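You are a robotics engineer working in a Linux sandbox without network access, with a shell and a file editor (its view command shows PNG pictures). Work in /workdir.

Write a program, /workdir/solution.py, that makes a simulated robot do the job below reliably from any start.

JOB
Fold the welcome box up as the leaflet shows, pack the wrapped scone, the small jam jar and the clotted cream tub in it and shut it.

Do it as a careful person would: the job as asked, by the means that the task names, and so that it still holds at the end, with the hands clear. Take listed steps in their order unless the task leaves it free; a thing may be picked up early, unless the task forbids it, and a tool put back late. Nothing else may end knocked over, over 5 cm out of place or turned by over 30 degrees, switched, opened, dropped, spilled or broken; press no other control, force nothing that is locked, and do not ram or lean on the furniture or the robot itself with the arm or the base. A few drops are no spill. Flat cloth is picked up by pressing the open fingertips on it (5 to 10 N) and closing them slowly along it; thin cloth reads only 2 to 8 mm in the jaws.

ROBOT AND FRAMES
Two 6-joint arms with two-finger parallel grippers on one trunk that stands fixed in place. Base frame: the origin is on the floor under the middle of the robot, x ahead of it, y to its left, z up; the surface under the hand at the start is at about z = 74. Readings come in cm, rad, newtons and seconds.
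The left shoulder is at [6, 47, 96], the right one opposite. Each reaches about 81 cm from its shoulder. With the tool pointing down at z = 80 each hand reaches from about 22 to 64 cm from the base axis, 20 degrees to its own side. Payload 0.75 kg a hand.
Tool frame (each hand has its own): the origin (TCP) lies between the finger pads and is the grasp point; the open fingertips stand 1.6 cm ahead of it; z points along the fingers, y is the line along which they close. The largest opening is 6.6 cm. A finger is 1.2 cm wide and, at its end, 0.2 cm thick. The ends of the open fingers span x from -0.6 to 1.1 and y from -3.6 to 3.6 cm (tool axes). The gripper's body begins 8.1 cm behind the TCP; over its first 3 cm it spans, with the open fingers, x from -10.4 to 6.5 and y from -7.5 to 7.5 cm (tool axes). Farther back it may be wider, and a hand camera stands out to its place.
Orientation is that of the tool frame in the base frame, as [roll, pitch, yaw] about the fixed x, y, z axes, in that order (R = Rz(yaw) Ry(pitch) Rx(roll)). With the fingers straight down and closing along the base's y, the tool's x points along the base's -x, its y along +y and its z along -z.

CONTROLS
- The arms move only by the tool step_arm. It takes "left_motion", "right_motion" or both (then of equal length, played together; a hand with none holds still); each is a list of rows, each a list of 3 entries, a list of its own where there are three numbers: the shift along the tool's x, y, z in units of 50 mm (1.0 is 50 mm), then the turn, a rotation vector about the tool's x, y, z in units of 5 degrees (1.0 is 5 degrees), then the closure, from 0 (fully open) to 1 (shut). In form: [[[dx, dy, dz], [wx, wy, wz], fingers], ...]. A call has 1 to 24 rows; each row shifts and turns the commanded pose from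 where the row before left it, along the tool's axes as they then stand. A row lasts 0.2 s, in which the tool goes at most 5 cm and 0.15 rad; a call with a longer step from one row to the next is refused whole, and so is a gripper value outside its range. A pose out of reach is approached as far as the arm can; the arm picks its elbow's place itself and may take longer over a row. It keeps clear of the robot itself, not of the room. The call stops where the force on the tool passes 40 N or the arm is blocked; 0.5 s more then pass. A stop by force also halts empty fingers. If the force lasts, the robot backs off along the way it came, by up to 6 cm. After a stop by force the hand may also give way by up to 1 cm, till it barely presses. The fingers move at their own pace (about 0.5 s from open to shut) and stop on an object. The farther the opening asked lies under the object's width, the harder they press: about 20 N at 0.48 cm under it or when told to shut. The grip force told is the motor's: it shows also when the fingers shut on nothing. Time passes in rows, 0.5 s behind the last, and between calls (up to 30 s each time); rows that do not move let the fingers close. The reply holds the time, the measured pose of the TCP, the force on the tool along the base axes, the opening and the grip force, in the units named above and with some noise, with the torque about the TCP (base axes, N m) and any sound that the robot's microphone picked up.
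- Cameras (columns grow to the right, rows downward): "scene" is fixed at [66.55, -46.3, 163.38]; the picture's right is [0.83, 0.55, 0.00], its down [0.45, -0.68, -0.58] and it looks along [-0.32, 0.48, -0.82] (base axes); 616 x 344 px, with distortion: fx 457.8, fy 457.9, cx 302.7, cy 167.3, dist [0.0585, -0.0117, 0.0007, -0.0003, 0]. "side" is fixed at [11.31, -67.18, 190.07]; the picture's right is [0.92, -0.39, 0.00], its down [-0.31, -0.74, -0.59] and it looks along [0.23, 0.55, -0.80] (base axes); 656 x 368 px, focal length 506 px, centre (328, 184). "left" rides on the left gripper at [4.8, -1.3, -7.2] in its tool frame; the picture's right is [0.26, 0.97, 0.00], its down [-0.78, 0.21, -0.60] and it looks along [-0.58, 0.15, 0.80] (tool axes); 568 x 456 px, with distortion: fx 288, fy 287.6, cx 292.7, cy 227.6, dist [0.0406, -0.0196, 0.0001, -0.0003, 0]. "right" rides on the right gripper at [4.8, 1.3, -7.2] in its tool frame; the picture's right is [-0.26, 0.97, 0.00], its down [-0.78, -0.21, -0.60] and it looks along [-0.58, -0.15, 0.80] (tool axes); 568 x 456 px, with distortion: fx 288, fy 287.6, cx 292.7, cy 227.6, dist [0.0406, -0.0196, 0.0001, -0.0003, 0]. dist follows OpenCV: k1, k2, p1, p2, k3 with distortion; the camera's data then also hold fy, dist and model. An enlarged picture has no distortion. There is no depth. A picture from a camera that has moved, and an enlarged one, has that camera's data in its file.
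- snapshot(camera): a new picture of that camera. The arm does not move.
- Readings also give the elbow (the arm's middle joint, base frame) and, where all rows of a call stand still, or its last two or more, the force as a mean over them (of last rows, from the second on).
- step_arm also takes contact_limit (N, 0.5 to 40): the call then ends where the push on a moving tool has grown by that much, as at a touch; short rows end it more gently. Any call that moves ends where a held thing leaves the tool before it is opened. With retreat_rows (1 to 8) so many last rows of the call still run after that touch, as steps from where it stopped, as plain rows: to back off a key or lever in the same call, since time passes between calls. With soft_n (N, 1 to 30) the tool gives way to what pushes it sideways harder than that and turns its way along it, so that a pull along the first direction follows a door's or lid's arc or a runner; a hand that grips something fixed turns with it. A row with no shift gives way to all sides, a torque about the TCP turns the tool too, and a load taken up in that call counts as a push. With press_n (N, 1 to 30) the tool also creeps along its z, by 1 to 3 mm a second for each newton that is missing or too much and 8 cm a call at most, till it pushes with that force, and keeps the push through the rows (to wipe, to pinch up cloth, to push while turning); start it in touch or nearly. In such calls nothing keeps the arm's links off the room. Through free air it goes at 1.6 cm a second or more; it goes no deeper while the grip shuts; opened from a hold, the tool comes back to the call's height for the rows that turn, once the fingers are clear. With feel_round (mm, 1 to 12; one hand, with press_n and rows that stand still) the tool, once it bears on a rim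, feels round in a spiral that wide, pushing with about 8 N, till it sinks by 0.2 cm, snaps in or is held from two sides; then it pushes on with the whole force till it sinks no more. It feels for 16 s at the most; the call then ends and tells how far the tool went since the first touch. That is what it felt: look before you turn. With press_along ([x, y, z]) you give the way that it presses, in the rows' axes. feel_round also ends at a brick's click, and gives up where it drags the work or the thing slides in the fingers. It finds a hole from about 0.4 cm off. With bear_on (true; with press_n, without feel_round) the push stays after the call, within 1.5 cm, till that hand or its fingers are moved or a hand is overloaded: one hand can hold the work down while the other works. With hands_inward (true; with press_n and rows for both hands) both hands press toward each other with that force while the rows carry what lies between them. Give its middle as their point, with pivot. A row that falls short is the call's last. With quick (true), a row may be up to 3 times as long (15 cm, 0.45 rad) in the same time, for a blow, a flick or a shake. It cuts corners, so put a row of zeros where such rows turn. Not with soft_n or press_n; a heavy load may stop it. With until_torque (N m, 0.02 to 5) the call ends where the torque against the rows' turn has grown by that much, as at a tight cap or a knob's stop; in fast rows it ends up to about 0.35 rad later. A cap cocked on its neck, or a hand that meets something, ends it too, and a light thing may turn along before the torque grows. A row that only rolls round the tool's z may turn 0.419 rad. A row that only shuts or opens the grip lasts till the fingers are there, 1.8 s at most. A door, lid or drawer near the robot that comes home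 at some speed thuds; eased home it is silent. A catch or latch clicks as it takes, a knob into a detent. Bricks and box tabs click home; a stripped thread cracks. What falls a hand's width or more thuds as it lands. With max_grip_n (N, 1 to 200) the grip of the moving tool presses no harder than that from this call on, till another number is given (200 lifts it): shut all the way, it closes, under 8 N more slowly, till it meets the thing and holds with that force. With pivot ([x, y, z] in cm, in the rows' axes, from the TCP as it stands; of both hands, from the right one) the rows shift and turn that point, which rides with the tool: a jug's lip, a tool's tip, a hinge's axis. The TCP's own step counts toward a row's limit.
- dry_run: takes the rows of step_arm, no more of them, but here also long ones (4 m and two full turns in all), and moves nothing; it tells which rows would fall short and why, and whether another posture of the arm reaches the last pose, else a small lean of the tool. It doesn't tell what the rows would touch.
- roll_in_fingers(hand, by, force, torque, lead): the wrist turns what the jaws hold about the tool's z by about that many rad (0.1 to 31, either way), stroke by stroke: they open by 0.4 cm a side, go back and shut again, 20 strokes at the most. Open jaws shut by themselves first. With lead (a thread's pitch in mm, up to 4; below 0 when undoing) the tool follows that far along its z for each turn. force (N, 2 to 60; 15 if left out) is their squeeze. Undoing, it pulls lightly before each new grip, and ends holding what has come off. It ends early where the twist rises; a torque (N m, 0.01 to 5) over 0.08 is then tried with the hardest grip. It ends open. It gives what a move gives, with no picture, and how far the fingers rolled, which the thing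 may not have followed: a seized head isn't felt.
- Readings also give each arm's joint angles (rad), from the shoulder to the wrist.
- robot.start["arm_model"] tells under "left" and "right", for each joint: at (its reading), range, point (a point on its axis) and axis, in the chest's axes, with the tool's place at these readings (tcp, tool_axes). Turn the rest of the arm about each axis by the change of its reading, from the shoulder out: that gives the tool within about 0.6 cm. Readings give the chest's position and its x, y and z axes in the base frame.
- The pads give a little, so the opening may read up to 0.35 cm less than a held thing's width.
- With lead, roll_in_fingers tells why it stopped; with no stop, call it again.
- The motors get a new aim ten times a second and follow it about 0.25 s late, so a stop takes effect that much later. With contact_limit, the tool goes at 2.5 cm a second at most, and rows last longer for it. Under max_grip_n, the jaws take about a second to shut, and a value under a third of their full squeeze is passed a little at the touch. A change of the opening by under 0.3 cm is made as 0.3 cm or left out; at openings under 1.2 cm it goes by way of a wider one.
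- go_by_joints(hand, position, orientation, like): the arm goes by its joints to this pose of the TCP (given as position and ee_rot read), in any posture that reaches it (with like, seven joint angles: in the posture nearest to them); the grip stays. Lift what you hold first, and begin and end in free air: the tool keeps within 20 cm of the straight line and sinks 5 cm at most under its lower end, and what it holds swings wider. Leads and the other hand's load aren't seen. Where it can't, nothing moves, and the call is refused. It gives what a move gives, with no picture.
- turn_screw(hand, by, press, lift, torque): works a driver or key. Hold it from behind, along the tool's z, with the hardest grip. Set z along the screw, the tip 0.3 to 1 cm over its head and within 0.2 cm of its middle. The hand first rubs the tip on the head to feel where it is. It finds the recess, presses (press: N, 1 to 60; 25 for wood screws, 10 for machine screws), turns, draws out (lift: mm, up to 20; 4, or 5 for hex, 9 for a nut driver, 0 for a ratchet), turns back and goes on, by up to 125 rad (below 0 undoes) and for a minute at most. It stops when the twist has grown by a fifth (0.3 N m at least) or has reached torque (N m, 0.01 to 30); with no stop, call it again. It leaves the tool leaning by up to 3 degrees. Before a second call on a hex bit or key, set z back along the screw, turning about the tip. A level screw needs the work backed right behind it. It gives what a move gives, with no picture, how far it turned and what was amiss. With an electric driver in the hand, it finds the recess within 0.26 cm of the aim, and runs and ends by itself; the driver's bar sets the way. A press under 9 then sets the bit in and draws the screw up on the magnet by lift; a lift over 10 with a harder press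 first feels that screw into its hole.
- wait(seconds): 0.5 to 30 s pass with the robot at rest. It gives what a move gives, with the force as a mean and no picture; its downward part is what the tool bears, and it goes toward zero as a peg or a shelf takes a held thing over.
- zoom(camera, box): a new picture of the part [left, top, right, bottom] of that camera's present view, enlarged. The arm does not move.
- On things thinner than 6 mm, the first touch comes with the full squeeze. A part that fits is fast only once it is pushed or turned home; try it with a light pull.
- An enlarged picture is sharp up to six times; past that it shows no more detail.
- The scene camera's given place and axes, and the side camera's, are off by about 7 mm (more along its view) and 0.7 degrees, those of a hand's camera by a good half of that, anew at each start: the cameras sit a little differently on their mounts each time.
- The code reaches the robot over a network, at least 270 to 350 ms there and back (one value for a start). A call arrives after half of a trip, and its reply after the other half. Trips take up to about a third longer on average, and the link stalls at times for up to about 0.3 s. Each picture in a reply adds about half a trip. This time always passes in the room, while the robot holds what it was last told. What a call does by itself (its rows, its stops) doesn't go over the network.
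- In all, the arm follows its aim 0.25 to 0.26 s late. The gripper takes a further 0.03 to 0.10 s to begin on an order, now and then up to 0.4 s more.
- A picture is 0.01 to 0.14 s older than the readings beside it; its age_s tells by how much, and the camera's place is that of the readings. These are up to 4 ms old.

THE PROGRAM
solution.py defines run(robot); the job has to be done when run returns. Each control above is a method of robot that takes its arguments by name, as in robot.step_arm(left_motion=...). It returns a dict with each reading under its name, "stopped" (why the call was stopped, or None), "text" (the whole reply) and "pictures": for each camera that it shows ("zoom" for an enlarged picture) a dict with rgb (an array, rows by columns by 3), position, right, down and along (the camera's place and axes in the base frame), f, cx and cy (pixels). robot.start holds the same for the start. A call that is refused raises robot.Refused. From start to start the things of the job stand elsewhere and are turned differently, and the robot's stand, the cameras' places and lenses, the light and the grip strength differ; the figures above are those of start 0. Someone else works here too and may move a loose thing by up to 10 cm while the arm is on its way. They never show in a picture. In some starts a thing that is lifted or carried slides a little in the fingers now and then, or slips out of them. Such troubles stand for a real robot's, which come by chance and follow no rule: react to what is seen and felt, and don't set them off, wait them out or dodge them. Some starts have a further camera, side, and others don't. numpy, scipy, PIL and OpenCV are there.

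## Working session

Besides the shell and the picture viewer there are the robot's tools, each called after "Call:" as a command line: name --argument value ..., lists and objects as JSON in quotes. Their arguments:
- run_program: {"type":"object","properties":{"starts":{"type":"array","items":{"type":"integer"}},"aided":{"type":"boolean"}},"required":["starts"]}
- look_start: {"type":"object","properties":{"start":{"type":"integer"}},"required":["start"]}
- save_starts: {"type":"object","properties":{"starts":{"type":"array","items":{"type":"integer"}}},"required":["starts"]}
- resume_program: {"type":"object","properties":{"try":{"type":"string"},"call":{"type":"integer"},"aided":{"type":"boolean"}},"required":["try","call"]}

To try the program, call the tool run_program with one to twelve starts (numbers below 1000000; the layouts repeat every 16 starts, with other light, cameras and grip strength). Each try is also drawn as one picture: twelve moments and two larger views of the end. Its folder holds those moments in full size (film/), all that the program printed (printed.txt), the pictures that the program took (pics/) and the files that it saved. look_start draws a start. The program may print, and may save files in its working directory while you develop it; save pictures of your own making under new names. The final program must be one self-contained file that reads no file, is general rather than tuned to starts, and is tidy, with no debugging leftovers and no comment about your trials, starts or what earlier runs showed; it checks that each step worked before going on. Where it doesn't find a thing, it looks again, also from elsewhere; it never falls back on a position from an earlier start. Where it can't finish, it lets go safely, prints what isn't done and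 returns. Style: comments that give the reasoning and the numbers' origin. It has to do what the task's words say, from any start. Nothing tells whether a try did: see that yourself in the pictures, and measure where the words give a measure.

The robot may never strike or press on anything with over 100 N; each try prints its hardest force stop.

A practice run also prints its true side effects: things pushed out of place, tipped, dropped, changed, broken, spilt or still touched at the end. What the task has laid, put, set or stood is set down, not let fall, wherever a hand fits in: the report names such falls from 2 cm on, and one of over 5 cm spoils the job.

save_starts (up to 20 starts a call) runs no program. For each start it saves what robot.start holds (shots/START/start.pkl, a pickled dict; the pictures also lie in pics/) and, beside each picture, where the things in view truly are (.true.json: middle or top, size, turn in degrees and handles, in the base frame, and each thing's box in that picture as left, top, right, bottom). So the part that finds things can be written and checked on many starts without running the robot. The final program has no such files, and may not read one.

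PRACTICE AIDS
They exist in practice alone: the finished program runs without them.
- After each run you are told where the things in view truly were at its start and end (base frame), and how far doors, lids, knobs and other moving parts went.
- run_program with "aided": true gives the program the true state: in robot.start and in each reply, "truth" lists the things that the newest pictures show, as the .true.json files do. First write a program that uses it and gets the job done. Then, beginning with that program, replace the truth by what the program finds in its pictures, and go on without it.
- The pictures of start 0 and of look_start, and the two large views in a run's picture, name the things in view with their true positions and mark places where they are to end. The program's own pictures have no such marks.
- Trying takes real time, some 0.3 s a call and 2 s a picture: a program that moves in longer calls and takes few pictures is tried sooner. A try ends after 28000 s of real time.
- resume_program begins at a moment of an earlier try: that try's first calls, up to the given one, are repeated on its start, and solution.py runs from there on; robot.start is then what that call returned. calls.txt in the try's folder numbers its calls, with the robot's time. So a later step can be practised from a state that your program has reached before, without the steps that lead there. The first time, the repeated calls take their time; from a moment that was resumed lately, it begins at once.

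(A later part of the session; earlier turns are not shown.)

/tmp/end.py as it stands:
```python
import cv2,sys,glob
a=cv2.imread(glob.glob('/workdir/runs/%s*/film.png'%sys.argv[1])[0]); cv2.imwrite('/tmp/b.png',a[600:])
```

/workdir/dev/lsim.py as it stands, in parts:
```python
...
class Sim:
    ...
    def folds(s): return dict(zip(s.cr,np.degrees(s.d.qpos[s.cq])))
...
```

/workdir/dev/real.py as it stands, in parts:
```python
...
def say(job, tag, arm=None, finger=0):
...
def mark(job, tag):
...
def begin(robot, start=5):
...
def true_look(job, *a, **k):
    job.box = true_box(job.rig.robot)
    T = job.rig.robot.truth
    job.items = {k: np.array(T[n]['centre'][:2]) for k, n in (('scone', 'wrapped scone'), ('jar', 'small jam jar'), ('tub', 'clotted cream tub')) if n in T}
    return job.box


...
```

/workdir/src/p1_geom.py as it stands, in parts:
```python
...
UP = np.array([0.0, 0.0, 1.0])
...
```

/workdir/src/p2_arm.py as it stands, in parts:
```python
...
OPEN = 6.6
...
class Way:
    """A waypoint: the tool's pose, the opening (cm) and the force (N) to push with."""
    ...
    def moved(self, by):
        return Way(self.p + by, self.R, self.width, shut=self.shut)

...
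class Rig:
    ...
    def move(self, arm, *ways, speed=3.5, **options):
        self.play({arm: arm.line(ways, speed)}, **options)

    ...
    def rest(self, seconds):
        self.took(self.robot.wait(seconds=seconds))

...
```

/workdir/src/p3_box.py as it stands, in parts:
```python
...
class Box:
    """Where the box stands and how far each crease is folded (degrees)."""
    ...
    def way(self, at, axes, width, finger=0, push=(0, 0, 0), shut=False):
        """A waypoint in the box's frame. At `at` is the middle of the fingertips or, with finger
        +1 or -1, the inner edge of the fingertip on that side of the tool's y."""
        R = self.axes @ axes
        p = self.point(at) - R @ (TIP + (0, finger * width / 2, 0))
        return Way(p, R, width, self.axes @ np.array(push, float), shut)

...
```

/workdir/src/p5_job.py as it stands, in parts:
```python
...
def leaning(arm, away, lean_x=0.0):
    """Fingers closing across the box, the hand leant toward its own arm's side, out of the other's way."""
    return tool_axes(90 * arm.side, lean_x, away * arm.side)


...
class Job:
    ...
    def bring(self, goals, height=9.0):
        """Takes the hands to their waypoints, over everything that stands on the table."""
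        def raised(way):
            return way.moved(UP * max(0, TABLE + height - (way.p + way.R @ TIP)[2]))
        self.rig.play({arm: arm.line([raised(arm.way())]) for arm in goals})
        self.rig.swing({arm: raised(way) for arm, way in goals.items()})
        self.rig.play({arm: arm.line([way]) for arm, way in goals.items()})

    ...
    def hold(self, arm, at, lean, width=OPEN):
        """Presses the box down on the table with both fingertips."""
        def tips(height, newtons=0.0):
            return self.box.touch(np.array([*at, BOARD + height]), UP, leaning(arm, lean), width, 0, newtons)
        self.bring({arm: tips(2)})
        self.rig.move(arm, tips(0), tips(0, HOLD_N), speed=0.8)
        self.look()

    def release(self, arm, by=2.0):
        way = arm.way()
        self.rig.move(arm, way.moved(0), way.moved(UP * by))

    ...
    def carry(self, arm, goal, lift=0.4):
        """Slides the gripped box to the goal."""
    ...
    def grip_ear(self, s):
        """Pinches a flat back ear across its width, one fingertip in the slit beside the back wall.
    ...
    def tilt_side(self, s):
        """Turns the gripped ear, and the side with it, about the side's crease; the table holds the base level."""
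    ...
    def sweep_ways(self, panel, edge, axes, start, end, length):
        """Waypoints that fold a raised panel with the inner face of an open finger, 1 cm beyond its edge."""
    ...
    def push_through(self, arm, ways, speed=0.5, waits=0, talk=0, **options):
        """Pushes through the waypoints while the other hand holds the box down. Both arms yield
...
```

```bash
cd /workdir; cat src/p5_job.py
```

```text
# ---------------------------------------------------------------- the job

HOLD_N = 17.0
GRIP_Z = 1.1
# A crease's stiffness (N cm / rad for each cm of its length). Held at an angle, it comes to
# rest at KEEP times that angle less SLACK degrees, within some seconds.
CREASE, KEEP, SLACK = 1.92, 0.623, 4.3
X, Y = np.eye(3)[:2]


def spring(angle, length):
    """The torque (N cm) that holds a crease at this angle a moment after it got there."""
    return CREASE * length * np.radians(0.5 * angle + SLACK)


def corner(axes):
    """How far the lower corner of a fingertip, 1 cm wide, lies under its middle."""
    return UP * 0.5 * abs(axes[2, 0])


def leaning(arm, away, lean_x=0.0):
    """Fingers closing across the box, the hand leant toward its own arm's side, out of the other's way."""
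    return tool_axes(90 * arm.side, lean_x, away * arm.side)


def spatula(arm, heading, turn=0.0):
    """Open fingers, one over the other, leant as far as the lower one clears the table."""
    return about(UP, np.radians(turn)) @ tool_axes(heading, 0, 55 * arm.side)


def lower(axes):
    return -np.sign(axes[2, 1])


def through(*states, step=7.0):
    """Fold angles, in small steps through the given ones."""
    out = [np.array(states[0], float)]
    for a, b in zip(states, states[1:]):
        count = int(np.abs(np.subtract(b, a)).sum() / step) + 1
        out += list(np.linspace(a, b, count + 1)[1:])
    return out


def over(xy, heading, lean, height, width=OPEN, shut=False):
    """Fingertips level on both sides of a point, the hand leant back from its heading."""
    R = about(UP, np.radians(heading)) @ tool_axes(0, -lean)
    return Way(np.array([*xy, TABLE + height]) - R @ TIP, R, width, shut=shut)


def bearing(arm, xy):
    to = np.asarray(xy) - arm.chain.points[1][:2]
    return np.degrees(np.arctan2(to[1], to[0]))


class Job:
    def __init__(self, robot):
        self.rig = Rig(robot)
        self.left, self.right = self.rig.arms
        self.box = None

    # ------------------------------------------------------------ coming, holding and going

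    def bring(self, goals, height=9.0):
        """Takes the hands to their waypoints, over everything that stands on the table."""
        def raised(way):
            return way.moved(UP * max(0, TABLE + height - (way.p + way.R @ TIP)[2]))
        self.rig.play({arm: arm.line([raised(arm.way())]) for arm in goals})
        self.rig.swing({arm: raised(way) for arm, way in goals.items()})
        self.rig.play({arm: arm.line([way]) for arm, way in goals.items()})

    def aside(self, arm):
        return Box(0, 0, 0).way((36, 26 * arm.side, 16), leaning(arm, 10), OPEN)

    def hold(self, arm, at, lean, width=OPEN):
        """Presses the box down on the table with both fingertips."""
        def tips(height, newtons=0.0):
            return self.box.touch(np.array([*at, BOARD + height]), UP, leaning(arm, lean), width, 0, newtons)
        self.bring({arm: tips(2)})
        self.rig.move(arm, tips(0), tips(0, HOLD_N), speed=0.8)
        self.look()

    def release(self, arm, by=2.0):
        way = arm.way()
        self.rig.move(arm, way.moved(0), way.moved(UP * by))

    def let_go(self, arm, wider, back):
        way = arm.way()
        wide = Way(way.p, way.R, way.width + wider)
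        self.rig.move(arm, wide, wide, wide, wide.back(back))

    # ------------------------------------------------------------ moving the box

    def carry(self, arm, goal, lift=0.4):
        """Slides the gripped box to the goal."""
        start, way = self.box, arm.way()
        at, axes = start.local(way.p), start.axes.T @ way.R

        def held(f, height):
            box = Box(*(start.origin + f * (goal.origin - start.origin))[:2], start.yaw + f * (goal.yaw - start.yaw))
            return Way(box.point(at) + UP * height, box.axes @ axes, way.width, shut=True)

        self.rig.move(arm, *[held(f, lift) for f in np.linspace(0, 1, 5)], held(1, 0), speed=1.2)
        self.box = Box(*goal.origin[:2], goal.yaw, start.folds)

    def tip_of(self, arm, finger):
        p, R = arm.pose()
        return self.box.local(p + R @ (TIP + (0, finger * self.rig.opening(arm) / 2, 0)))

    def grip_ear(self, s):
        """Pinches a flat back ear across its width, one fingertip in the slit beside the back wall.
        The slit is too narrow to aim at. So the fingers are set as a gauge, the outer one nudges
        the ear's edge, and the inner one, which is then over the slit, is let down."""
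        arm = self.left
        for width in (4.83, 4.88, 4.78) * 2:
            def outer(x, z, tilt, newtons=0):
                return self.box.way((s * x, 9.6, z), tool_axes(-90 * s, s * tilt), width, 1, -UP * newtons)
            self.bring({arm: outer(14.3, 1, 5)})
            self.rig.move(arm, outer(14.3, 0, 5), outer(14.3, 0, 5, 4), speed=0.4)
            floor = self.tip_of(arm, 1)[2]
            self.rig.move(arm, outer(14.3, floor + 0.2, 5), outer(13.4, floor + 0.12, 5), speed=0.3)
            x = s * self.tip_of(arm, 1)[0] - 0.3
            self.rig.move(arm, outer(x, floor, 5), outer(x, floor, 5, 3), outer(x, floor, 0, 6), speed=0.2)
            if self.tip_of(arm, -1)[2] < floor + 0.22 and abs(self.rig.squeeze(arm, 12) - 4.67) < 0.15:
                self.box = Box(*self.box.point((self.tip_of(arm, 1)[0] - s * 13.59, 0, 0))[:2], self.box.yaw, self.box.folds)
                return
            say(self, 'missed', arm, 1)
            self.release(arm)
            self.look()
        raise Trouble("the flat box could not be gripped")

    def grip_side(self, arm, s, along, lean):
        """Pinches a standing side by its faces and holds it upright: a crease that is pulled open,
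        if only by the box's weight, stays open."""
        name = NEAR_FAR[s] + " side"

        def pinch(angle, width, shut=False):
            return self.box.way(self.box.but(**{name: angle}).on(name, (s * 11.5, along, BOARD / 2)),
                                leaning(arm, lean, s * (90 - angle)), width, shut=shut)

        way = pinch(self.box.folds[name], 3.0)
        self.bring({arm: way.back(4.0)})
        self.rig.move(arm, way, speed=1.5)
        width = self.rig.squeeze(arm, 12)
        self.rig.move(arm, pinch(90, width, True), speed=1.0)
        return width

    # ------------------------------------------------------------ folding

    def tilt_side(self, s):
        """Turns the gripped ear, and the side with it, about the side's crease; the table holds the base level."""
        way, pivot = self.left.way(), self.box.point((s * SIDE_X, 0, AXIS_Z))
        ways = []
        for angle in np.arange(0, 51, 5):
            turn = about(self.box.axes @ Y, -s * np.radians(angle))
            ways.append(Way(pivot + turn @ (way.p - pivot) + UP * 0.2 * min(1, angle / 20), turn @ way.R, way.width, shut=True))
        self.rig.move(self.left, *ways, speed=0.6)
        self.rig.rest(4)
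        self.rig.move(self.left, *ways[:4:-1], speed=1.2)
        self.let_go(self.left, 0.6, 3.0)

    def sweep_ways(self, panel, edge, axes, start, end, length):
        """Waypoints that fold a raised panel with the inner face of an open finger, 1 cm beyond its edge."""
        _, _, crease, out = PANELS[panel]
        out = np.array([*out, 0.0])
        finger, radius = np.sign(axes[:, 1] @ out), (np.array(edge) - crease) @ out[:2]
        slope = np.degrees(np.arctan2(-axes[:, 2] @ out, -axes[2, 2])) + 4
        flat, ways = np.array([*edge, 0.0]), []
        for a in np.linspace(start, end, int((end - start) / 7) + 2):
            along, across = cosd(a) * out + sind(a) * UP, cosd(a) * UP - sind(a) * out
            b = max(a, 90 - slope)
            at = self.box.but(**{panel: a}).on(panel, flat) - 1.2 * (cosd(b) * out + sind(b) * UP)
            at[2] = max(at[2], 0.4 + corner(axes)[2])
            torque = spring(a, length) * min(1, (a - start) / 25)
            ways.append(self.box.way(at, axes, OPEN, finger, across * torque / (radius - 0.6) - 2 * along * (a < 70)))
        return [ways[0].moved(self.box.axes @ out * 1.5)] + ways

    def push_through(self, arm, ways, speed=0.5, waits=0, talk=0, **options):
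        """Pushes through the waypoints while the other hand holds the box down. Both arms yield
        by about 0.3 cm a newton: the holding one leans against the push, and what both still
        give is measured and made up for."""
        holder, lag = self.other(arm), np.zeros(3)
        start, hold = holder.tip(), holder.push
        n = 3 if talk else 6
        for part in [ways[k:k + n] for k in range(0, len(ways), n)] + [ways[-1:]] * waits:
            shift = (holder.tip() - start) * (1, 1, 0) + lag
            steps = arm.line([Way(way.p + shift, way.R, way.width, way.push) for way in part], speed)
            self.rig.play({arm: steps, holder: [(holder.q, holder.closure, hold - push * (1, 1, 0))
                                                for _, _, push in steps]}, **options)
            if len(part) == 1:
                self.rig.rest(1.5)
            lag += 0.6 * (part[-1].p + (holder.tip() - start) * (1, 1, 0) - arm.pose()[0])
            lag /= max(1, np.linalg.norm(lag) / 1.0)
            if talk: say(self, 'w%.1f %s %.0f' % (arm.width, self.tip_of(arm, -1)[1:].round(1), self.rig.reply[arm.name + '_grip_force']), arm, 1)
        say(self, 'pushed %s' % np.round(lag, 1), arm, lower(ways[-1].R))
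        return hold

    def sweep(self, arm, ways, waits=3, back=10):
        holder, hold = self.other(arm), self.push_through(arm, ways, waits=waits)
        away = [way.moved(0) for way in ways[:-back:-2]]
        steps = arm.line(away + [away[-1].moved(UP * 3)], 2.0)
        self.rig.play({arm: steps, holder: [(holder.q, holder.closure, hold)]})

    def fold_side(self, s):
        name = NEAR_FAR[s] + " side"
        self.hold(self.right, (-2 * s, -2), 33)
        ways = self.sweep_ways(name, (13.78 * s, 2.5), leaning(self.left, 22), self.box.folds[name], 143, 15.6)
        self.bring({self.left: ways[0]})
        self.sweep(self.left, ways + [Way(ways[-1].p, ways[-1].R, OPEN, -UP * 12)])
        self.release(self.right)

    def ear_ways(self, arm, s, e, end=137):
        """The ear is pushed low down, by the inner face of the outer finger: a push higher up
        would lean the side in, and the ear would dig into the wall that still lies flat."""
        name, ways = f"{NEAR_FAR[s]} {FRONT_BACK[e]} ear", []
        start = self.box.folds[name]
        for a, in through((start - 20,), (end,), step=10):
            at, normal = self.box.but(**{name: a, NEAR_FAR[s] + " side": 90}).outside(name, (s * 10.55, e * (EAR_Y + 4.4)))
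            at[2] -= np.interp(a, (30, end), (0, 0.25))
            axes = leaning(arm, 33, -s * 26 * max(0, -cosd(a)))
            ways.append(self.box.touch(at, normal, axes, 3.0, np.sign(s * axes[0, 1]), spring(a, 4.7) / 4.4 * (a > start)))
        return ways

    def fold_ears(self, e):
        arm, holder = (self.left, self.right) if e > 0 else (self.right, self.left)
        self.bring({arm: self.aside(arm)})
        self.hold(holder, (0, -3 * e), 25)
        for s in (-1, 1):
            ways = self.ear_ways(arm, s, e)
            self.bring({arm: ways[0]})
            self.sweep(arm, ways, 2, 8)
        self.release(holder)

    def slip_under(self, arm, at, axes, goal):
        """The other hand lifts one end of the box by its near side, and lays it down on this hand's lower finger."""
        holder = self.other(arm)
        self.grip_side(holder, -1, -2.0 if holder is self.left else 5.8, 15)
        self.carry(holder, goal)
        self.look()
        down, way = holder.way(), self.box.way((*at, 0.6), axes, OPEN, lower(axes))
        end = np.sign(at[1])
        pivot, tip_up = self.box.point((0, -end * WALL_Y, 0)), about(self.box.axes @ X, end * np.radians(11))
        self.rig.move(holder, Way(pivot + tip_up @ (down.p - pivot) + UP * 0.3, tip_up @ down.R, down.width, shut=True), speed=1.5)
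        self.bring({arm: way.moved(-4.5 * unit(way.R[:, 2] * (1, 1, 0)))})
        self.rig.settle(arm)
        self.rig.move(arm, way, speed=1.5)
        say(self, 'under', arm, lower(axes)); self.rig.robot.snapshot(camera=arm.name) if type(self.rig.robot._r).__name__ != 'Sim' else 0
        self.rig.move(holder, down.moved(0), speed=1.0)
        self.let_go(holder, 2.5, 4)

    def other(self, arm):
        return self.right if arm is self.left else self.left

    def lever(self, arm, panel, flat, axes, names, states, newtons):
        """Waypoints at which the lower fingertip pushes a panel's outside through these fold angles."""
        ways = []
        for state in states:
            at, normal = self.box.but(**dict(zip(names, state))).outside(panel, flat)
            at[2] = max(at[2], 0.6)
            ways.append(self.box.touch(at, normal, axes, OPEN, lower(axes), newtons(*state)))
        return ways

    def raise_front(self):
        """Pushed at its end, the front would fold at its first crease only. So the inner wall is
        pinched and turned up, which bends the front into a hook, and then the wall is raised."""
        arm, flat = self.right, (2.8, -(INNER_Y + 2.8))

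        def pinch(front, inner, width, shut=False, pull=0):
            at = self.box.but(front=front, top=6, inner=inner).on("inner", (*flat, BOARD / 2))
            axes = tool_axes(0, 0, front + 6 + inner - 90)
            return self.box.way(at, axes, width, 0 if shut else lower(spatula(arm, 0)), -Y * pull, shut)

        self.slip_under(arm, flat, spatula(arm, 0), Box(37.5, -6, 0))
        self.hold(self.left, (-2.3, 1.5), 28, 4.0)
        self.rig.move(arm, pinch(19, 10, OPEN), pinch(19, 10, 1.3), speed=0.8)
        width = self.rig.squeeze(arm, 20)
        say(self, 'pinched', arm)
        self.rig.move(arm, *[pinch(*state, width, True, 3) for state in through((19, 10), (8, 98))], speed=0.5)
        self.rig.rest(5)
        say(self, 'hook', arm)
        self.rig.move(arm, *[pinch(*state, width, True) for state in through((8, 98), (52, 57))], speed=0.5)
        self.rig.rest(4)
        say(self, 'wall', arm)
        self.rig.move(arm, pinch(36, 57, width, True), speed=1.0)
        self.let_go(arm, 2.5, 4)

    def roll_front(self):
        """One fingertip, which does not slip, brings the wall up and the hook over the ears. Then the fingers shut on both walls."""
        arm, now, u, ways = self.right, self.box.folds, 2.0, []
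        for front, top, inner, lean, width in through((now["front"] - 5, now["top"], now["inner"] - 5, 28, 5.4), (52, 6, 76, 25, 5.4), (83, 6, 76, 20, 5.4),
                                                      (85, 10, 90, 15, 5.4), (85, 35, 90, 8, 5.4), (87, 60, 90, 3, 3.1), (90, 90, 90, 0, 1.3), step=5):
            at = self.box.but(front=front, top=top, inner=inner).outside("inner", (u, -(INNER_Y + 4.0)))[0]
            ways.append(self.box.way(at, tool_axes(0, 0, -lean), width, 1))
        self.bring({arm: ways[0].moved(-2 * self.box.axes @ Y)}, 13)
        self.rig.move(arm, ways[0], speed=1.0)
        self.push_through(arm, ways, max_grip_n=30, talk=1)
        self.rig.squeeze(arm, 20)
        say(self, 'squeezed', arm, 1)
        mark(self, 'squeezed')
        self.release(self.left)
        self.bring({self.left: self.aside(self.left)})
        self.let_go(arm, 2.5, 6)
        self.bring({arm: self.aside(arm)})

    def fold_wing(self, s):
        arm, name = self.left, NEAR_FAR[s] + " wing"
        axes, flat = spatula(arm, 90 + 90 * s, -10 * s), (s * (WING_X + 3.2), 24.6)
        self.slip_under(arm, flat, axes, Box(36.5 - 2 * s, -11, 0))
        self.hold(self.right, (-1.5 * s, 20), 30)
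        self.sweep(arm, self.lever(arm, name, flat, axes, (name,), through((10,), (158,)), lambda a: spring(a, 14) / 3.2))
        self.release(self.right)

    def fold_flap(self):
        arm, axes, flat = self.left, spatula(self.left, 0), (0, FLAP_Y + 2.9)
        self.slip_under(arm, flat, axes, Box(36.5, -11, 0))
        self.hold(self.right, (0, 18.5), 30)
        self.sweep(arm, self.lever(arm, "flap", flat, axes, ("flap",), through((10,), (165,)), lambda a: spring(a, 15.4) / 2.9))
        self.release(self.right)

    def raise_lid(self):
        arm, axes, flat = self.left, spatula(self.left, 0), (0, FLAP_Y - 2.0)
        self.slip_under(arm, flat, axes, Box(36.5, -11, 0))
        self.hold(self.right, (0, 0), 33)
        self.sweep(arm, self.lever(arm, "lid", flat, axes, ("back", "lid"), through((1, 1), (62, 44), step=5), lambda a, b: spring(b, 16.4) / 13))
        self.release(self.right)

    def pick(self, arm, name, lean):
        at = self.items[name]
        way = over(at, bearing(arm, at), lean, GRIP_Z)
        self.bring({arm: way.moved(UP * 4)})
        self.rig.settle(arm)
        self.rig.move(arm, way, speed=1.0)
        return self.rig.squeeze(arm, 4)

    def put(self, arm, xy, heading, lean, floor, over_all):
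        way = over(xy, heading, lean, floor + GRIP_Z + 0.15, arm.width, True)
        now = arm.way()
        self.rig.move(arm, Way(now.p + UP * over_all, now.R, now.width, shut=True), speed=1.5)
        self.rig.move(arm, Way(way.p + UP * over_all, way.R, way.width, shut=True), speed=2.5)
        self.rig.settle(arm)
        self.rig.move(arm, way, speed=0.8)
        wide = Way(way.p, way.R, min(OPEN, way.width + 1.0))
        self.rig.move(arm, wide, wide, wide, wide.moved(UP * over_all), speed=1.5)
```

```bash
cd /workdir; cat dev/real.py dev/body.py dev/build.py
```

```text
# ---------------------------------------------------------------- dev only
import pickle, base64
OFFSETS = {5: ([.58, .55, -.01, -1.97, -.62, -.9], [-1.13, .52, -.6, 1.6, 1.73, -4.96]),
           13: ([.47, .49, -.48, -1.7, .25, -1.92], [.14, -.42, .34, -.07, -.44, 1.75])}
NAMES = {'left side': 'near side', 'right side': 'far side', 'front wall': 'front', 'wall top': 'top', 'inner wall': 'inner',
         'back wall': 'back', 'lid': 'lid', 'lid flap': 'flap', 'left lid wing': 'near wing', 'right lid wing': 'far wing',
         'left front ear': 'near front ear', 'left back ear': 'near back ear', 'right front ear': 'far front ear', 'right back ear': 'far back ear'}
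SHORT = {v: ''.join(w[0] for w in v.split()) if ' ' in v else v for v in NAMES.values()}


class Counted:
    def __init__(self, robot, n=0):
        self._r, self.n, self.start, self.Refused, self.truth, self.fresh = robot, n, robot.start, robot.Refused, {}, set()
        self.note(robot.start)

    def note(self, r):
        if 'truth' in r:
            self.fresh = set()
            for t in r['truth']:
                k = t['name'].replace('welcome box ', ''); k = NAMES.get(k, k)
                self.truth[k] = t; self.fresh.add(k)
        if r.get('sound'): print('   SOUND', r['sound'])
        if r.get('stopped'): print('   STOP', r['stopped'])

    def __getattr__(self, name):
        f = getattr(self._r, name)
        def call(**kw):
            self.n += 1
            r = f(**kw); self.note(r); return r
        return call


def true_box(robot):
    if type(robot._r).__name__ == 'Sim': return robot._r.box()
    T = robot.truth; b = T['welcome box']; a = np.radians(b['yaw']); s = 0; w = 0
    for k, loc in (('near side', -8.65), ('far side', 8.65), ('front', -8.17j), ('back', 8.17j)):
        if k in robot.fresh: s += (complex(*T[k]['pivot'][:2]) - complex(*b['centre'][:2])) * np.conj(loc)
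    if abs(s) > 200: a = (a + np.angle(s)) / 2
    return Box(*b['centre'][:2], np.degrees(a), {k: T[k]['now'] for k in SHORT if k in T})


def say(job, tag, arm=None, finger=0):
    robot = job.rig.robot; b = true_box(robot); t = ''
    if arm is not None:
        p, R = arm.pose(); F = job.rig.reply.get(arm.name + '_wrist_force', [0, 0, 0])
        t = 'tip%s F%s w%.2f' % (np.round(b.local(p + R @ (TIP + [0, finger * job.rig.opening(arm) / 2, 0])), 2).tolist(), np.round(F @ b.axes).astype(int).tolist(), job.rig.opening(arm))
    sim = type(robot._r).__name__ == 'Sim'
    print(tag, t, 'box(%.1f %.1f %.1f %s)' % (*b.origin[:2], b.yaw, '' if sim else 't%s' % robot.truth['welcome box']['tilt']),
          ' '.join('%s%s%.0f' % (SHORT[k], '=' if sim or k in robot.fresh else '~', v) for k, v in b.folds.items() if abs(v) > 1.6 and not any(h in k for h in getattr(job, 'hide', ()))))


def mark(job, tag):
    robot = job.rig.robot
    if type(robot._r).__name__ == 'Sim':
        robot._r.label = tag; return
    job.rig.robot = None
    blob = pickle.dumps((robot.n, robot.truth, to_plain(job)))
    job.rig.robot = robot
    open('state_%s.pkl' % tag, 'wb').write(blob)
    print('[%s call %d t=%.0f]' % (tag, robot.n, job.rig.reply['time_s']))


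def to_plain(x, memo=None):
    memo = {} if memo is None else memo
    if type(x).__name__ in globals() and isinstance(globals()[type(x).__name__], type) and hasattr(x, '__dict__') and not isinstance(x, Rotation):
        if id(x) in memo: return ('@ref', id(x))
        memo[id(x)] = 1
        return ('@obj', id(x), type(x).__name__, to_plain(x.__dict__, memo))
    if isinstance(x, dict): return {k: to_plain(v, memo) for k, v in x.items() if k not in ('pictures', 'rgb', 'truth')}
    if isinstance(x, (list, tuple)): return type(x)(to_plain(v, memo) for v in x)
    return x


def from_plain(x, memo=None):
    memo = {} if memo is None else memo
    if isinstance(x, tuple) and x and isinstance(x[0], str) and x[0] == '@ref': return memo[x[1]]
    if isinstance(x, tuple) and x and isinstance(x[0], str) and x[0] == '@obj':
        o = memo[x[1]] = object.__new__(globals()[x[2]]); o.__dict__.update(from_plain(x[3], memo)); return o
    if isinstance(x, dict): return {k: from_plain(v, memo) for k, v in x.items()}
    if isinstance(x, (list, tuple)): return type(x)(from_plain(v, memo) for v in x)
    return x


def begin(robot, start=5):
    if type(robot).__name__ != 'Sim': TIP[2] = 1.35
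    if STATE:
        n, truth, plain = pickle.loads(base64.b64decode(STATE)); job = from_plain(plain)
        job.rig.robot = Counted(robot, n); job.rig.robot.truth = truth | job.rig.robot.truth
        return job
    job = Job(Counted(robot))
    if type(robot).__name__ != 'Sim' and start in OFFSETS:
        job.rig.left.zero, job.rig.right.zero = np.radians(OFFSETS[start])
    return job


def true_look(job, *a, **k):
    job.box = true_box(job.rig.robot)
    T = job.rig.robot.truth
    job.items = {k: np.array(T[n]['centre'][:2]) for k, n in (('scone', 'wrapped scone'), ('jar', 'small jam jar'), ('tub', 'clotted cream tub')) if n in T}
    return job.box


def probe(job, arm, ways):
    p0, R0 = arm.aim; rows = []
    for w in ways:
        q, _ = arm.solve(w, arm.posture(w) if arm.posture(w) is not None else arm.q); p, R = arm.chain.pose(q)
        rows.append([(R0.T @ (p - p0) / 5).tolist(), np.degrees(to_vector(R0.T @ R) / 5).tolist(), 1 - w.width / OPEN]); p0, R0 = p, R
    return job.rig.robot.dry_run(**{arm.name + '_motion': rows})

Job.look = true_look
STEPS = []
def step(f): STEPS.append(f); return f
def shift(j, arm, s, goal):
    j.bring({j.other(arm): j.aside(j.other(arm))})
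    j.grip_side(arm, s, 2, 15); j.carry(arm, goal); j.let_go(arm, 2.5, 4); j.look()
@step
def park(j):
    for name, to in (('jar', (54.5, -25)), ('tub', (54.5, -16))):
        if name in j.items: print(name, j.pick(j.right, name, 10)); j.put(j.right, to, bearing(j.right, to), 10, 0, 4)
    j.bring({j.right: j.aside(j.right)})
@step
def near(j):
    j.grip_ear(-1); j.carry(j.left, Box(39, 5, 0)); j.look(); j.tilt_side(-1); j.look(); j.fold_side(-1)
@step
def far(j):
    shift(j, j.left, -1, Box(35.5, 5, 0))
    j.grip_ear(1); j.tilt_side(1); j.look(); j.fold_side(1)
@step
def fears(j):
    shift(j, j.left, -1, Box(38, 5, 0)); j.fold_ears(-1)
@step
def bears(j):
    j.fold_ears(1)
@step
def front(j):
    j.bring({j.right: j.aside(j.right)}); j.raise_front()
@step
def roll(j):
    j.hide = ('back ear',)
    j.roll_front()
@step
def nwing(j):
    j.fold_wing(-1)
@step
def fwing(j):
    j.fold_wing(1)
@step
def flap(j):
    j.fold_flap()
@step
def lid(j):
    j.raise_lid()
def run(robot):
    j = begin(robot); names = [f.__name__ for f in STEPS]
    for f in STEPS[names.index(getattr(j, 'at', names[0])):]:
        true_look(j); j.at = f.__name__; mark(j, j.at); f(j); say(j, 'END ' + j.at)
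        if j.at == LAST: j.at = (names + ['next'])[names.index(LAST) + 1]; return mark(j, j.at)
    j.at = 'next'; mark(j, 'next')
"""usage: build.py body.py [try_dir tag]  -> solution.py (dev)"""
import sys,glob,base64,pickle,os
os.chdir('/workdir')
def source(body,state=''):
    s=''.join(open(f).read() for f in sorted(glob.glob('src/p[1-8]*.py')))
    return s+open('dev/real.py').read()+'\nSTATE = %r\nLAST = %r\n'%(state,os.environ.get('TO'))+open(body).read()
if __name__=='__main__':
    state=''
    if len(sys.argv)>2:
        d=glob.glob('runs/'+sys.argv[2]+'*')[0]; blob=open(f'{d}/state_{sys.argv[3]}.pkl','rb').read(); state=base64.b64encode(blob).decode()
        print('resume',os.path.basename(d),'call',pickle.loads(blob)[0])
    s=source(sys.argv[1],state); compile(s,'solution.py','exec'); open('solution.py','w').write(s)
```

```bash
cd /workdir; cat runs/047_start5/printed.txt | tail -40; ls runs/047_start5 runs/047_start5/film runs/047_start5/pics; python3 /tmp/end.py 047; ls /tmp/*.py /tmp/r
```

```text
[roll call 206 t=428]
w5.4 [-19.1   4.1] 0 tip[1.97, -14.27, 6.63] F[0, -2, -6] w5.42 box(37.8 -5.7 1.2 t0) front=29 inner=54 ns=83 nfe=80 fs=76 ffe=80
w5.4 [-18.    4.8] 0 tip[2.0, -13.17, 7.29] F[-3, -1, -6] w5.41 box(37.8 -5.7 1.2 t0) front=36 top=2 inner=58 ns=83 nfe=80 fs=76 ffe=80
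w5.4 [-16.7   5.3] 0 tip[2.01, -11.9, 7.72] F[-8, -7, 2] w5.41 box(37.8 -5.7 1.2 t0) front=42 top=3 inner=64 ns=83 nfe=80 fs=76 ffe=80
w5.4 [-15.3   5.6] 0 tip[1.96, -10.42, 7.91] F[-9, -7, 2] w5.40 box(37.8 -5.7 1.2 t0) front=47 top=5 inner=72 ns=82 nfe=80 fs=76 ffe=80
w5.4 [-14.1   5.6] 0 tip[2.0, -9.22, 7.91] F[-8, -8, 3] w5.40 box(37.8 -5.7 1.2 t0) front=54 top=6 inner=76 ns=82 nfe=81 fs=76 ffe=80
w5.4 [-12.5   5.8] 0 tip[2.17, -7.58, 7.95] F[-9, -7, 2] w5.40 box(37.8 -5.7 1.2 t0) front=60 top=7 inner=81 ns=81 nfe=83 fs=76 ffe=80
w5.4 [-11.    5.8] 0 tip[2.06, -6.0, 7.74] F[-7, -9, 3] w5.41 box(37.8 -5.7 1.2 t0) front=68 top=7 inner=83 ns=81 nfe=85 fs=76 ffe=83
w5.4 [-9.9  5.4] 0 tip[1.99, -4.75, 7.16] F[-10, -7, 3] w5.42 box(37.8 -5.7 1.2 t0) front=76 top=7 inner=86 ns=81 nfe=86 fs=76 ffe=87
w5.4 [-9.4  5.2] 1 tip[1.98, -4.23, 6.83] F[-10, -7, 6] w5.46 box(37.8 -5.7 1.2 t0) front=81 top=7 inner=86 ns=81 nfe=88 fs=76 ffe=94
w5.4 [-9.   4.9] 3 tip[1.99, -3.64, 6.39] F[-10, -4, 10] w5.54 box(37.8 -5.7 1.2 t0) front=86 top=7 inner=86 ns=81 nfe=89 fs=77 ffe=102
w5.4 [-8.9  4.7] 5 tip[1.99, -3.47, 6.05] F[-9, -1, 16] w5.62 box(37.8 -5.7 1.2 t0) front=88 top=7 inner=88 ns=81 nfe=89 fs=79 ffe=104
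w5.4 [-8.7  4.6] 5 tip[1.98, -3.17, 5.67] F[-9, 1, 16] w5.65 box(37.8 -5.7 1.2 t0) front=91 top=7 inner=90 ns=81 nfe=92 fs=81 ffe=109
w4.4 [-8.2  4.6] 14 tip[1.97, -3.19, 5.44] F[-12, 0, 22] w5.08 box(37.8 -5.7 1.2 t0) front=91 top=4 inner=95 ns=80 nfe=95 fs=82 ffe=110
w3.4 [-8.2  4.6] 21 tip[2.01, -3.37, 5.21] F[-18, -8, 28] w4.84 box(37.8 -5.7 1.2 t0) front=91 top=5 inner=97 ns=81 nfe=96 fs=84 ffe=110
   STOP stopped in row 3 (right hand): the force on the tool passed its limit at 40 N (the readings are from after the stop); the commanded pose is now the measured one
Traceback (most recent call last):
  File "solution.py", line 908, in run
    true_look(j); j.at = f.__name__; mark(j, j.at); f(j); say(j, 'END ' + j.at)
                                                    ~^^^
  File "solution.py", line 892, in roll
    j.roll_front()
    ~~~~~~~~~~~~^^
  File "solution.py", line 700, in roll_front
    self.push_through(arm, ways, max_grip_n=30, talk=1)
    ~~~~~~~~~~~~~~~~~^^^^^^^^^^^^^^^^^^^^^^^^^^^^^^^^^^
  File "solution.py", line 592, in push_through
    self.rig.play({arm: steps, holder: [(holder.q, holder.closure, hold - push * (1, 1, 0))
    ~~~~~~~~~~~~~^^^^^^^^^^^^^^^^^^^^^^^^^^^^^^^^^^^^^^^^^^^^^^^^^^^^^^^^^^^^^^^^^^^^^^^^^^
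  File "solution.py", line 280, in play
    raise Stopped(reply["stopped"])
<run_path>.Stopped: stopped in row 3 (right hand): the force on the tool passed its limit at 40 N (the readings are from after the stop); the commanded pose is now the measured one
runs/047_start5:
calls.txt
film
film.png
printed.txt
solution.py
state_roll.pkl

runs/047_start5/film:
00_425s.png
01_425s.png
02_425s.png
03_448s.png
04_448s.png
05_448s.png
06_448s.png
07_448s.png
08_448s.png
09_459s.png
10_459s.png
11_459s.png
/tmp/b1.py
/tmp/b2.py
/tmp/end.py
/tmp/g.py
/tmp/g2.py
/tmp/r
/tmp/t.pyls: cannot access 'runs/047_start5/pics': No such file or directory
```

View /workdir/start0/pics/000_scene.png

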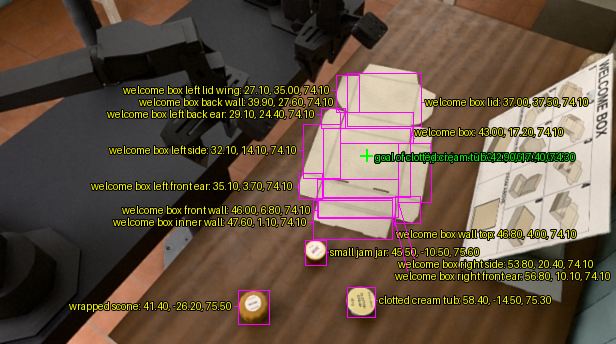

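View /tmp/b.png

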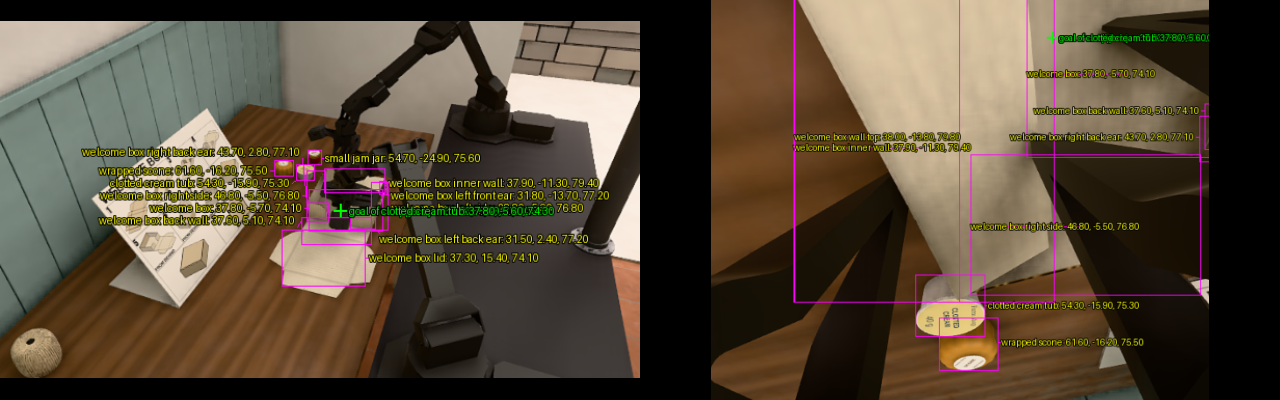

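```bash
cd /workdir; cat /tmp/g.py; cat dev/go.py; wc -l dev/lsim.py; cat /tmp/r; grep -n "held\|pushed\|END" runs/045_start5/printed.txt | cut -c1-200 | head -30
```

```text
import sys,pickle; sys.path.insert(0,'/workdir/dev'); from go import *
s=go('dev/body.py',mu=float(sys.argv[1])); s.report(1.2)
for k,l in enumerate(sys.argv[2:]):
    s.sheet(l,views=((-20,20),),n=12,t=(0.35,1),centre=np.array([0,14 if l in('nwing','fwing','flap','lid') else -6,3])); import shutil; shutil.copy('/tmp/a.png','/tmp/s_%s.png'%l)
import sys; sys.path.insert(0,'/workdir/dev')
import build, lsim, numpy as np, time
def go(body,film=True,**kw):
    G={}; exec(compile(build.source(body),'sol','exec'),G); kw.setdefault('box',(44.8,3,-6))
    s=lsim.Sim(G,**kw); s.film=film; t=time.time()
    try: G['run'](s)
    except G['Trouble'] as e: print('TROUBLE',e)
    print('sim %.0f s real %.0f s'%(s.d.time,time.time()-t)); return s
161 dev/lsim.py
#!/bin/sh
cd /workdir; PYTHONPATH=$PYTHONPATH:/workdir/dev exec python3 "$@"
3:pushed [ 0.7 -0.3  0.6] tip[-5.97, 2.54, 2.39] F[-12, 8, 6] w6.48 box(39.4 5.4 1.9 t0) ns=143 nfe=-22 nbe=-22
4:END near  box(39.5 5.4 1.8 t0) ns=86 nfe=-12 nbe=-12
6:pushed [-0.3 -0.4  0.3] tip[-0.53, 2.68, 2.59] F[13, -8, 0] w6.60 box(35.3 5.5 3.0 t0) ns=85 nfe=-12 nbe=-12 fs=139 ffe=-10 fbe=-10
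7:END far  box(35.3 5.6 2.9 t0) ns=85 nfe=-12 nbe=-12 fs=82
9:pushed [ 0.3 -0.4  0. ] tip[-2.43, -4.89, 0.94] F[6, 7, -6] w3.14 box(38.0 5.3 0.3 t0) ns=80 nfe=138 nbe=-12 fs=82
10:pushed [-0.2 -0.1 -0. ] tip[2.37, -4.87, 0.78] F[6, 5, -6] w3.13 box(38.0 5.3 0.8 t0) ns=80 nfe=80 nbe=-12 fs=77 ffe=137
11:END fears  box(38.0 5.3 0.8 t0) ns=80 nfe=80 nbe=-12 fs=77 ffe=81
13:pushed [ 0.3  0.2 -0. ] tip[-2.62, 4.83, 0.74] F[7, -7, -7] w2.99 box(37.9 5.2 0.9 t0) ns=82 nfe=79 nbe=140 fs=77 ffe=80
14:pushed [-0.   0.1 -0.1] tip[2.65, 4.96, 0.75] F[-3, 1, 5] w2.99 box(37.9 5.2 1.0 t0) ns=82 nfe=79 nbe=82 fs=76 ffe=80 fbe=136
15:END bears  box(37.9 5.2 0.8 t0) ns=82 nfe=79 nbe=82 fs=76 ffe=80 fbe=80
21:END front  box(37.8 -5.7 1.2 t0) front=26 inner=53 ns=83 nfe=80 nbe=82 fs=76 ffe=80 fbe=79
23:pushed [-0.1 -0.4 -0.1] tip[2.29, -8.55, 4.84] F[-8, -7, 5] w6.60 box(37.7 -5.2 4.0 t0) front=90 inner=43 ns=81 nfe=90 fs=76 ffe=90
32:    true_look(j); j.at = f.__name__; mark(j, j.at); f(j); say(j, 'END ' + j.at)
```

```bash
cd /workdir; cat > /tmp/e1.py <<'EOF'
def run(robot):
    j = begin(robot, 13); true_look(j); print(j.items); say(j,'start')
    j.grip_ear(-1); j.carry(j.left, Box(39, 8, 0)); j.look(); j.tilt_side(-1); j.look(); say(j,'tilted')
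    s=-1; name='near side'
    j.hold(j.right, (-2 * s, -2), 33)
    ways = j.sweep_ways(name, (13.78 * s, 2.5), leaning(j.left, 22), j.box.folds[name], 143, 15.6)
    j.bring({j.left: ways[0]})
    j.push_through(j.left, ways + [Way(ways[-1].p, ways[-1].R, OPEN, -UP * 12)], waits=1)
    mark(j,'held')
    for n in (12, 18, 24, 30):
        try:
            j.rig.move(j.left, Way(j.left.way().p, ways[-1].R, OPEN, -UP * n + X*0)); j.rig.rest(2); say(j, 'N%d' % n, j.left, 1)
        except Stopped: break
    j.rig.rest(5); say(j,'held')
    j.rig.move(j.left, *[w.moved(0) for w in ways[:-10:-2]], speed=1); j.release(j.left,4); j.rig.rest(2); say(j,'rest')
EOF
python3 dev/build.py /tmp/e1.py; cat shots/13/pics/*scene*.true.json 2>/dev/null | head -c 600; ls shots/13
```

```text
{"time_s": 0.0, "things": [{"name": "welcome box", "centre": [36.5, 9.6, 74.1], "size": [17.3, 16.3, 0.3], "yaw": 8.0, "tilt": 0, "foot_top_z": [74.0, 74.3], "box": [286, 162, 355, 214]}, {"name": "wrapped scone", "centre": [56.1, -11.2, 75.5], "size": [5.6, 5.6, 3.1], "yaw": 140.0, "tilt": 0, "foot_top_z": [74.0, 77.1], "box": [276, 116, 293, 132]}, {"name": "welcome box inside", "top": [36.5, 9.8, 74.3], "size": [14.6, 12.6], "yaw": 8.0}, {"name": "small jam jar", "centre": [37.9, -16.4, 75.6], "size": [4.3, 4.3, 3.2], "yaw": 19.0, "tilt": 0, "foot_top_z": [74.0, 77.2], "box": [334, 118, 347pics
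start.pkl
```

Call:
run_program --starts '[13]' --aided true

```text
start 13: the program crashed; ended at 6 s after 3 calls; force stops 0; side effects: none; picture: runs/048_start13/film.png
truly, at the start (base frame, cm): welcome box middle [36.5, 9.6, 74.1], turned 8.0 degrees; wrapped scone middle [56.1, -11.2, 75.5], turned 140.0 degrees; welcome box inside top [36.5, 9.8, 74.3], turned 8.0 degrees; small jam jar middle [37.9, -16.4, 75.6], turned 19.0 degrees; clotted cream tub middle [36.8, -26.2, 75.3], turned -172.0 degrees; welcome box left side middle [25.3, 8.0, 74.1], turned to -0.0 degrees (shut 90.0, open 0.0); welcome box front wall middle [38.1, -1.1, 74.1], turned to -0.0 degrees (shut 90.0, open 0.0); welcome box back wall middle [34.9, 20.3, 74.1], turned to -0.0 degrees (shut 90.0, open 0.0); welcome box wall top middle [38.5, -4.0, 74.1], turned to -0.0 degrees (shut 90.0, open 0.0); welcome box left front ear middle [26.9, -2.7, 74.1], turned to -0.0 degrees (shut 90.0, open 0.0); welcome box right side middle [47.7, 11.3, 74.1], turned to -0.0 degrees (shut 90.0, open 0.0); welcome box left back ear middle [23.7, 18.6, 74.1], turned to 0.0 degrees (shut 90.0, open 0.0); welcome box inner wall middle [38.9, -7.0, 74.1], turned to -0.0 degrees (shut 90.0, open 0.0); welcome box right front ear middle [49.2, 0.6, 74.1], turned to -0.0 degrees (shut 90.0, open 0.0); welcome box right back ear middle [46.1, 21.9, 74.1], turned to 0.0 degrees (shut 90.0, open 0.0); welcome box lid middle [33.4, 30.5, 74.1], turned to 0.0 degrees (shut 90.0, open 0.0)
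truly, at the end (base frame, cm): welcome box middle [36.5, 9.6, 74.1], turned 8.0 degrees; wrapped scone middle [56.1, -11.2, 75.5], turned 140.0 degrees; welcome box inside top [36.5, 9.8, 74.3], turned 8.0 degrees; small jam jar middle [37.9, -16.4, 75.6], turned 19.0 degrees; clotted cream tub middle [36.8, -26.2, 75.3], turned -172.0 degrees; welcome box left back ear middle [23.7, 18.6, 74.1], turned to 0.0 degrees (shut 90.0, open 0.0); welcome box left side middle [25.3, 8.0, 74.1], turned to -0.0 degrees (shut 90.0, open 0.0); welcome box left lid wing middle [23.2, 29.4, 74.1], turned to 0.0 degrees (shut 90.0, open 0.0); welcome box back wall middle [34.9, 20.3, 74.1], turned to -0.0 degrees (shut 90.0, open 0.0); welcome box lid middle [33.4, 30.5, 74.1], turned to 0.0 degrees (shut 90.0, open 0.0); welcome box left front ear middle [26.9, -2.7, 74.1], turned to -0.0 degrees (shut 90.0, open 0.0); welcome box right back ear middle [46.1, 21.9, 74.1], turned to 0.0 degrees (shut 90.0, open 0.0); welcome box lid flap middle [32.0, 40.3, 74.1], turned to 0.0 degrees (shut 90.0, open 0.0); welcome box front wall middle [38.1, -1.1, 74.1], turned to -0.0 degrees (shut 90.0, open 0.0); welcome box right lid wing middle [43.5, 32.4, 74.1], turned to 0.0 degrees (shut 90.0, open 0.0); welcome box right side middle [47.7, 11.3, 74.1], turned to -0.0 degrees (shut 90.0, open 0.0)
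truly, parts that move: welcome box left side turns from 90 (shut) to 0 (open) degrees: -0 at the start, -0 to -0 on the way, -0 at the end; welcome box front wall turns from 90 (shut) to 0 (open) degrees: -0 at the start, -0 to -0 on the way, -0 at the end; welcome box back wall turns from 90 (shut) to 0 (open) degrees: -0 at the start, -0 to -0 on the way, -0 at the end; welcome box wall top turns from 90 (shut) to 0 (open) degrees: -0 at the start, -0 to -0 on the way, -0 at the end; welcome box left front ear turns from 90 (shut) to 0 (open) degrees: -0 at the start, -0 to -0 on the way, -0 at the end; welcome box right side turns from 90 (shut) to 0 (open) degrees: -0 at the start, -0 to -0 on the way, -0 at the end; welcome box left back ear turns from 90 (shut) to 0 (open) degrees: 0 at the start, 0 to 0 on the way, 0 at the end; welcome box inner wall turns from 90 (shut) to 0 (open) degrees: -0 at the start, -0 to -0 on the way, -0 at the end
{'scone': array([ 56.1, -11.2]), 'jar': array([ 37.9, -16.4]), 'tub': array([ 36.8, -26.2])}
start  box(36.5 9.6 8.2 t0) 
Traceback (most recent call last):
  File "solution.py", line 865, in run
    j.grip_ear(-1); j.carry(j.left, Box(39, 8, 0)); j.look(); j.tilt_side(-1); j.look(); say(j,'tilted')
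    ~~~~~~~~~~^^^^
  File "solution.py", line 522, in grip_ear
    self.bring({arm: outer(14.3, 1, 5)})
    ~~~~~~~~~~^^^^^^^^^^^^^^^^^^^^^^^^^^
  File "solution.py", line 474, in bring
    self.rig.play({arm: arm.line([way]) for arm, way in goals.items()})
    ~~~~~~~~~~~~~^^^^^^^^^^^^^^^^^^^^^^^^^^^^^^^^^^^^^^^^^^^^^^^^^^^^^^
  File "solution.py", line 284, in play
    raise Stopped(f"{short[0]}: {reply[short[0]]}")
<run_path>.Stopped: left hand out of reach, approached as far as the arm can: row 2 (row 2: the arm would meet the robot's body; short by 1.3 cm and 0.0 rad)
```

```bash
cd /workdir; sed -i 's/    j.grip_ear(-1); j.carry(j.left, Box(39, 8, 0)); j.look(); j.tilt_side(-1)/    j.grip_ear(1); j.carry(j.left, Box(39.5, 8, 0)); j.let_go(j.left,0.6,3); j.look(); j.grip_ear(-1); j.tilt_side(-1)/' /tmp/e1.py; python3 dev/build.py /tmp/e1.py
```

```text
(no output)
```

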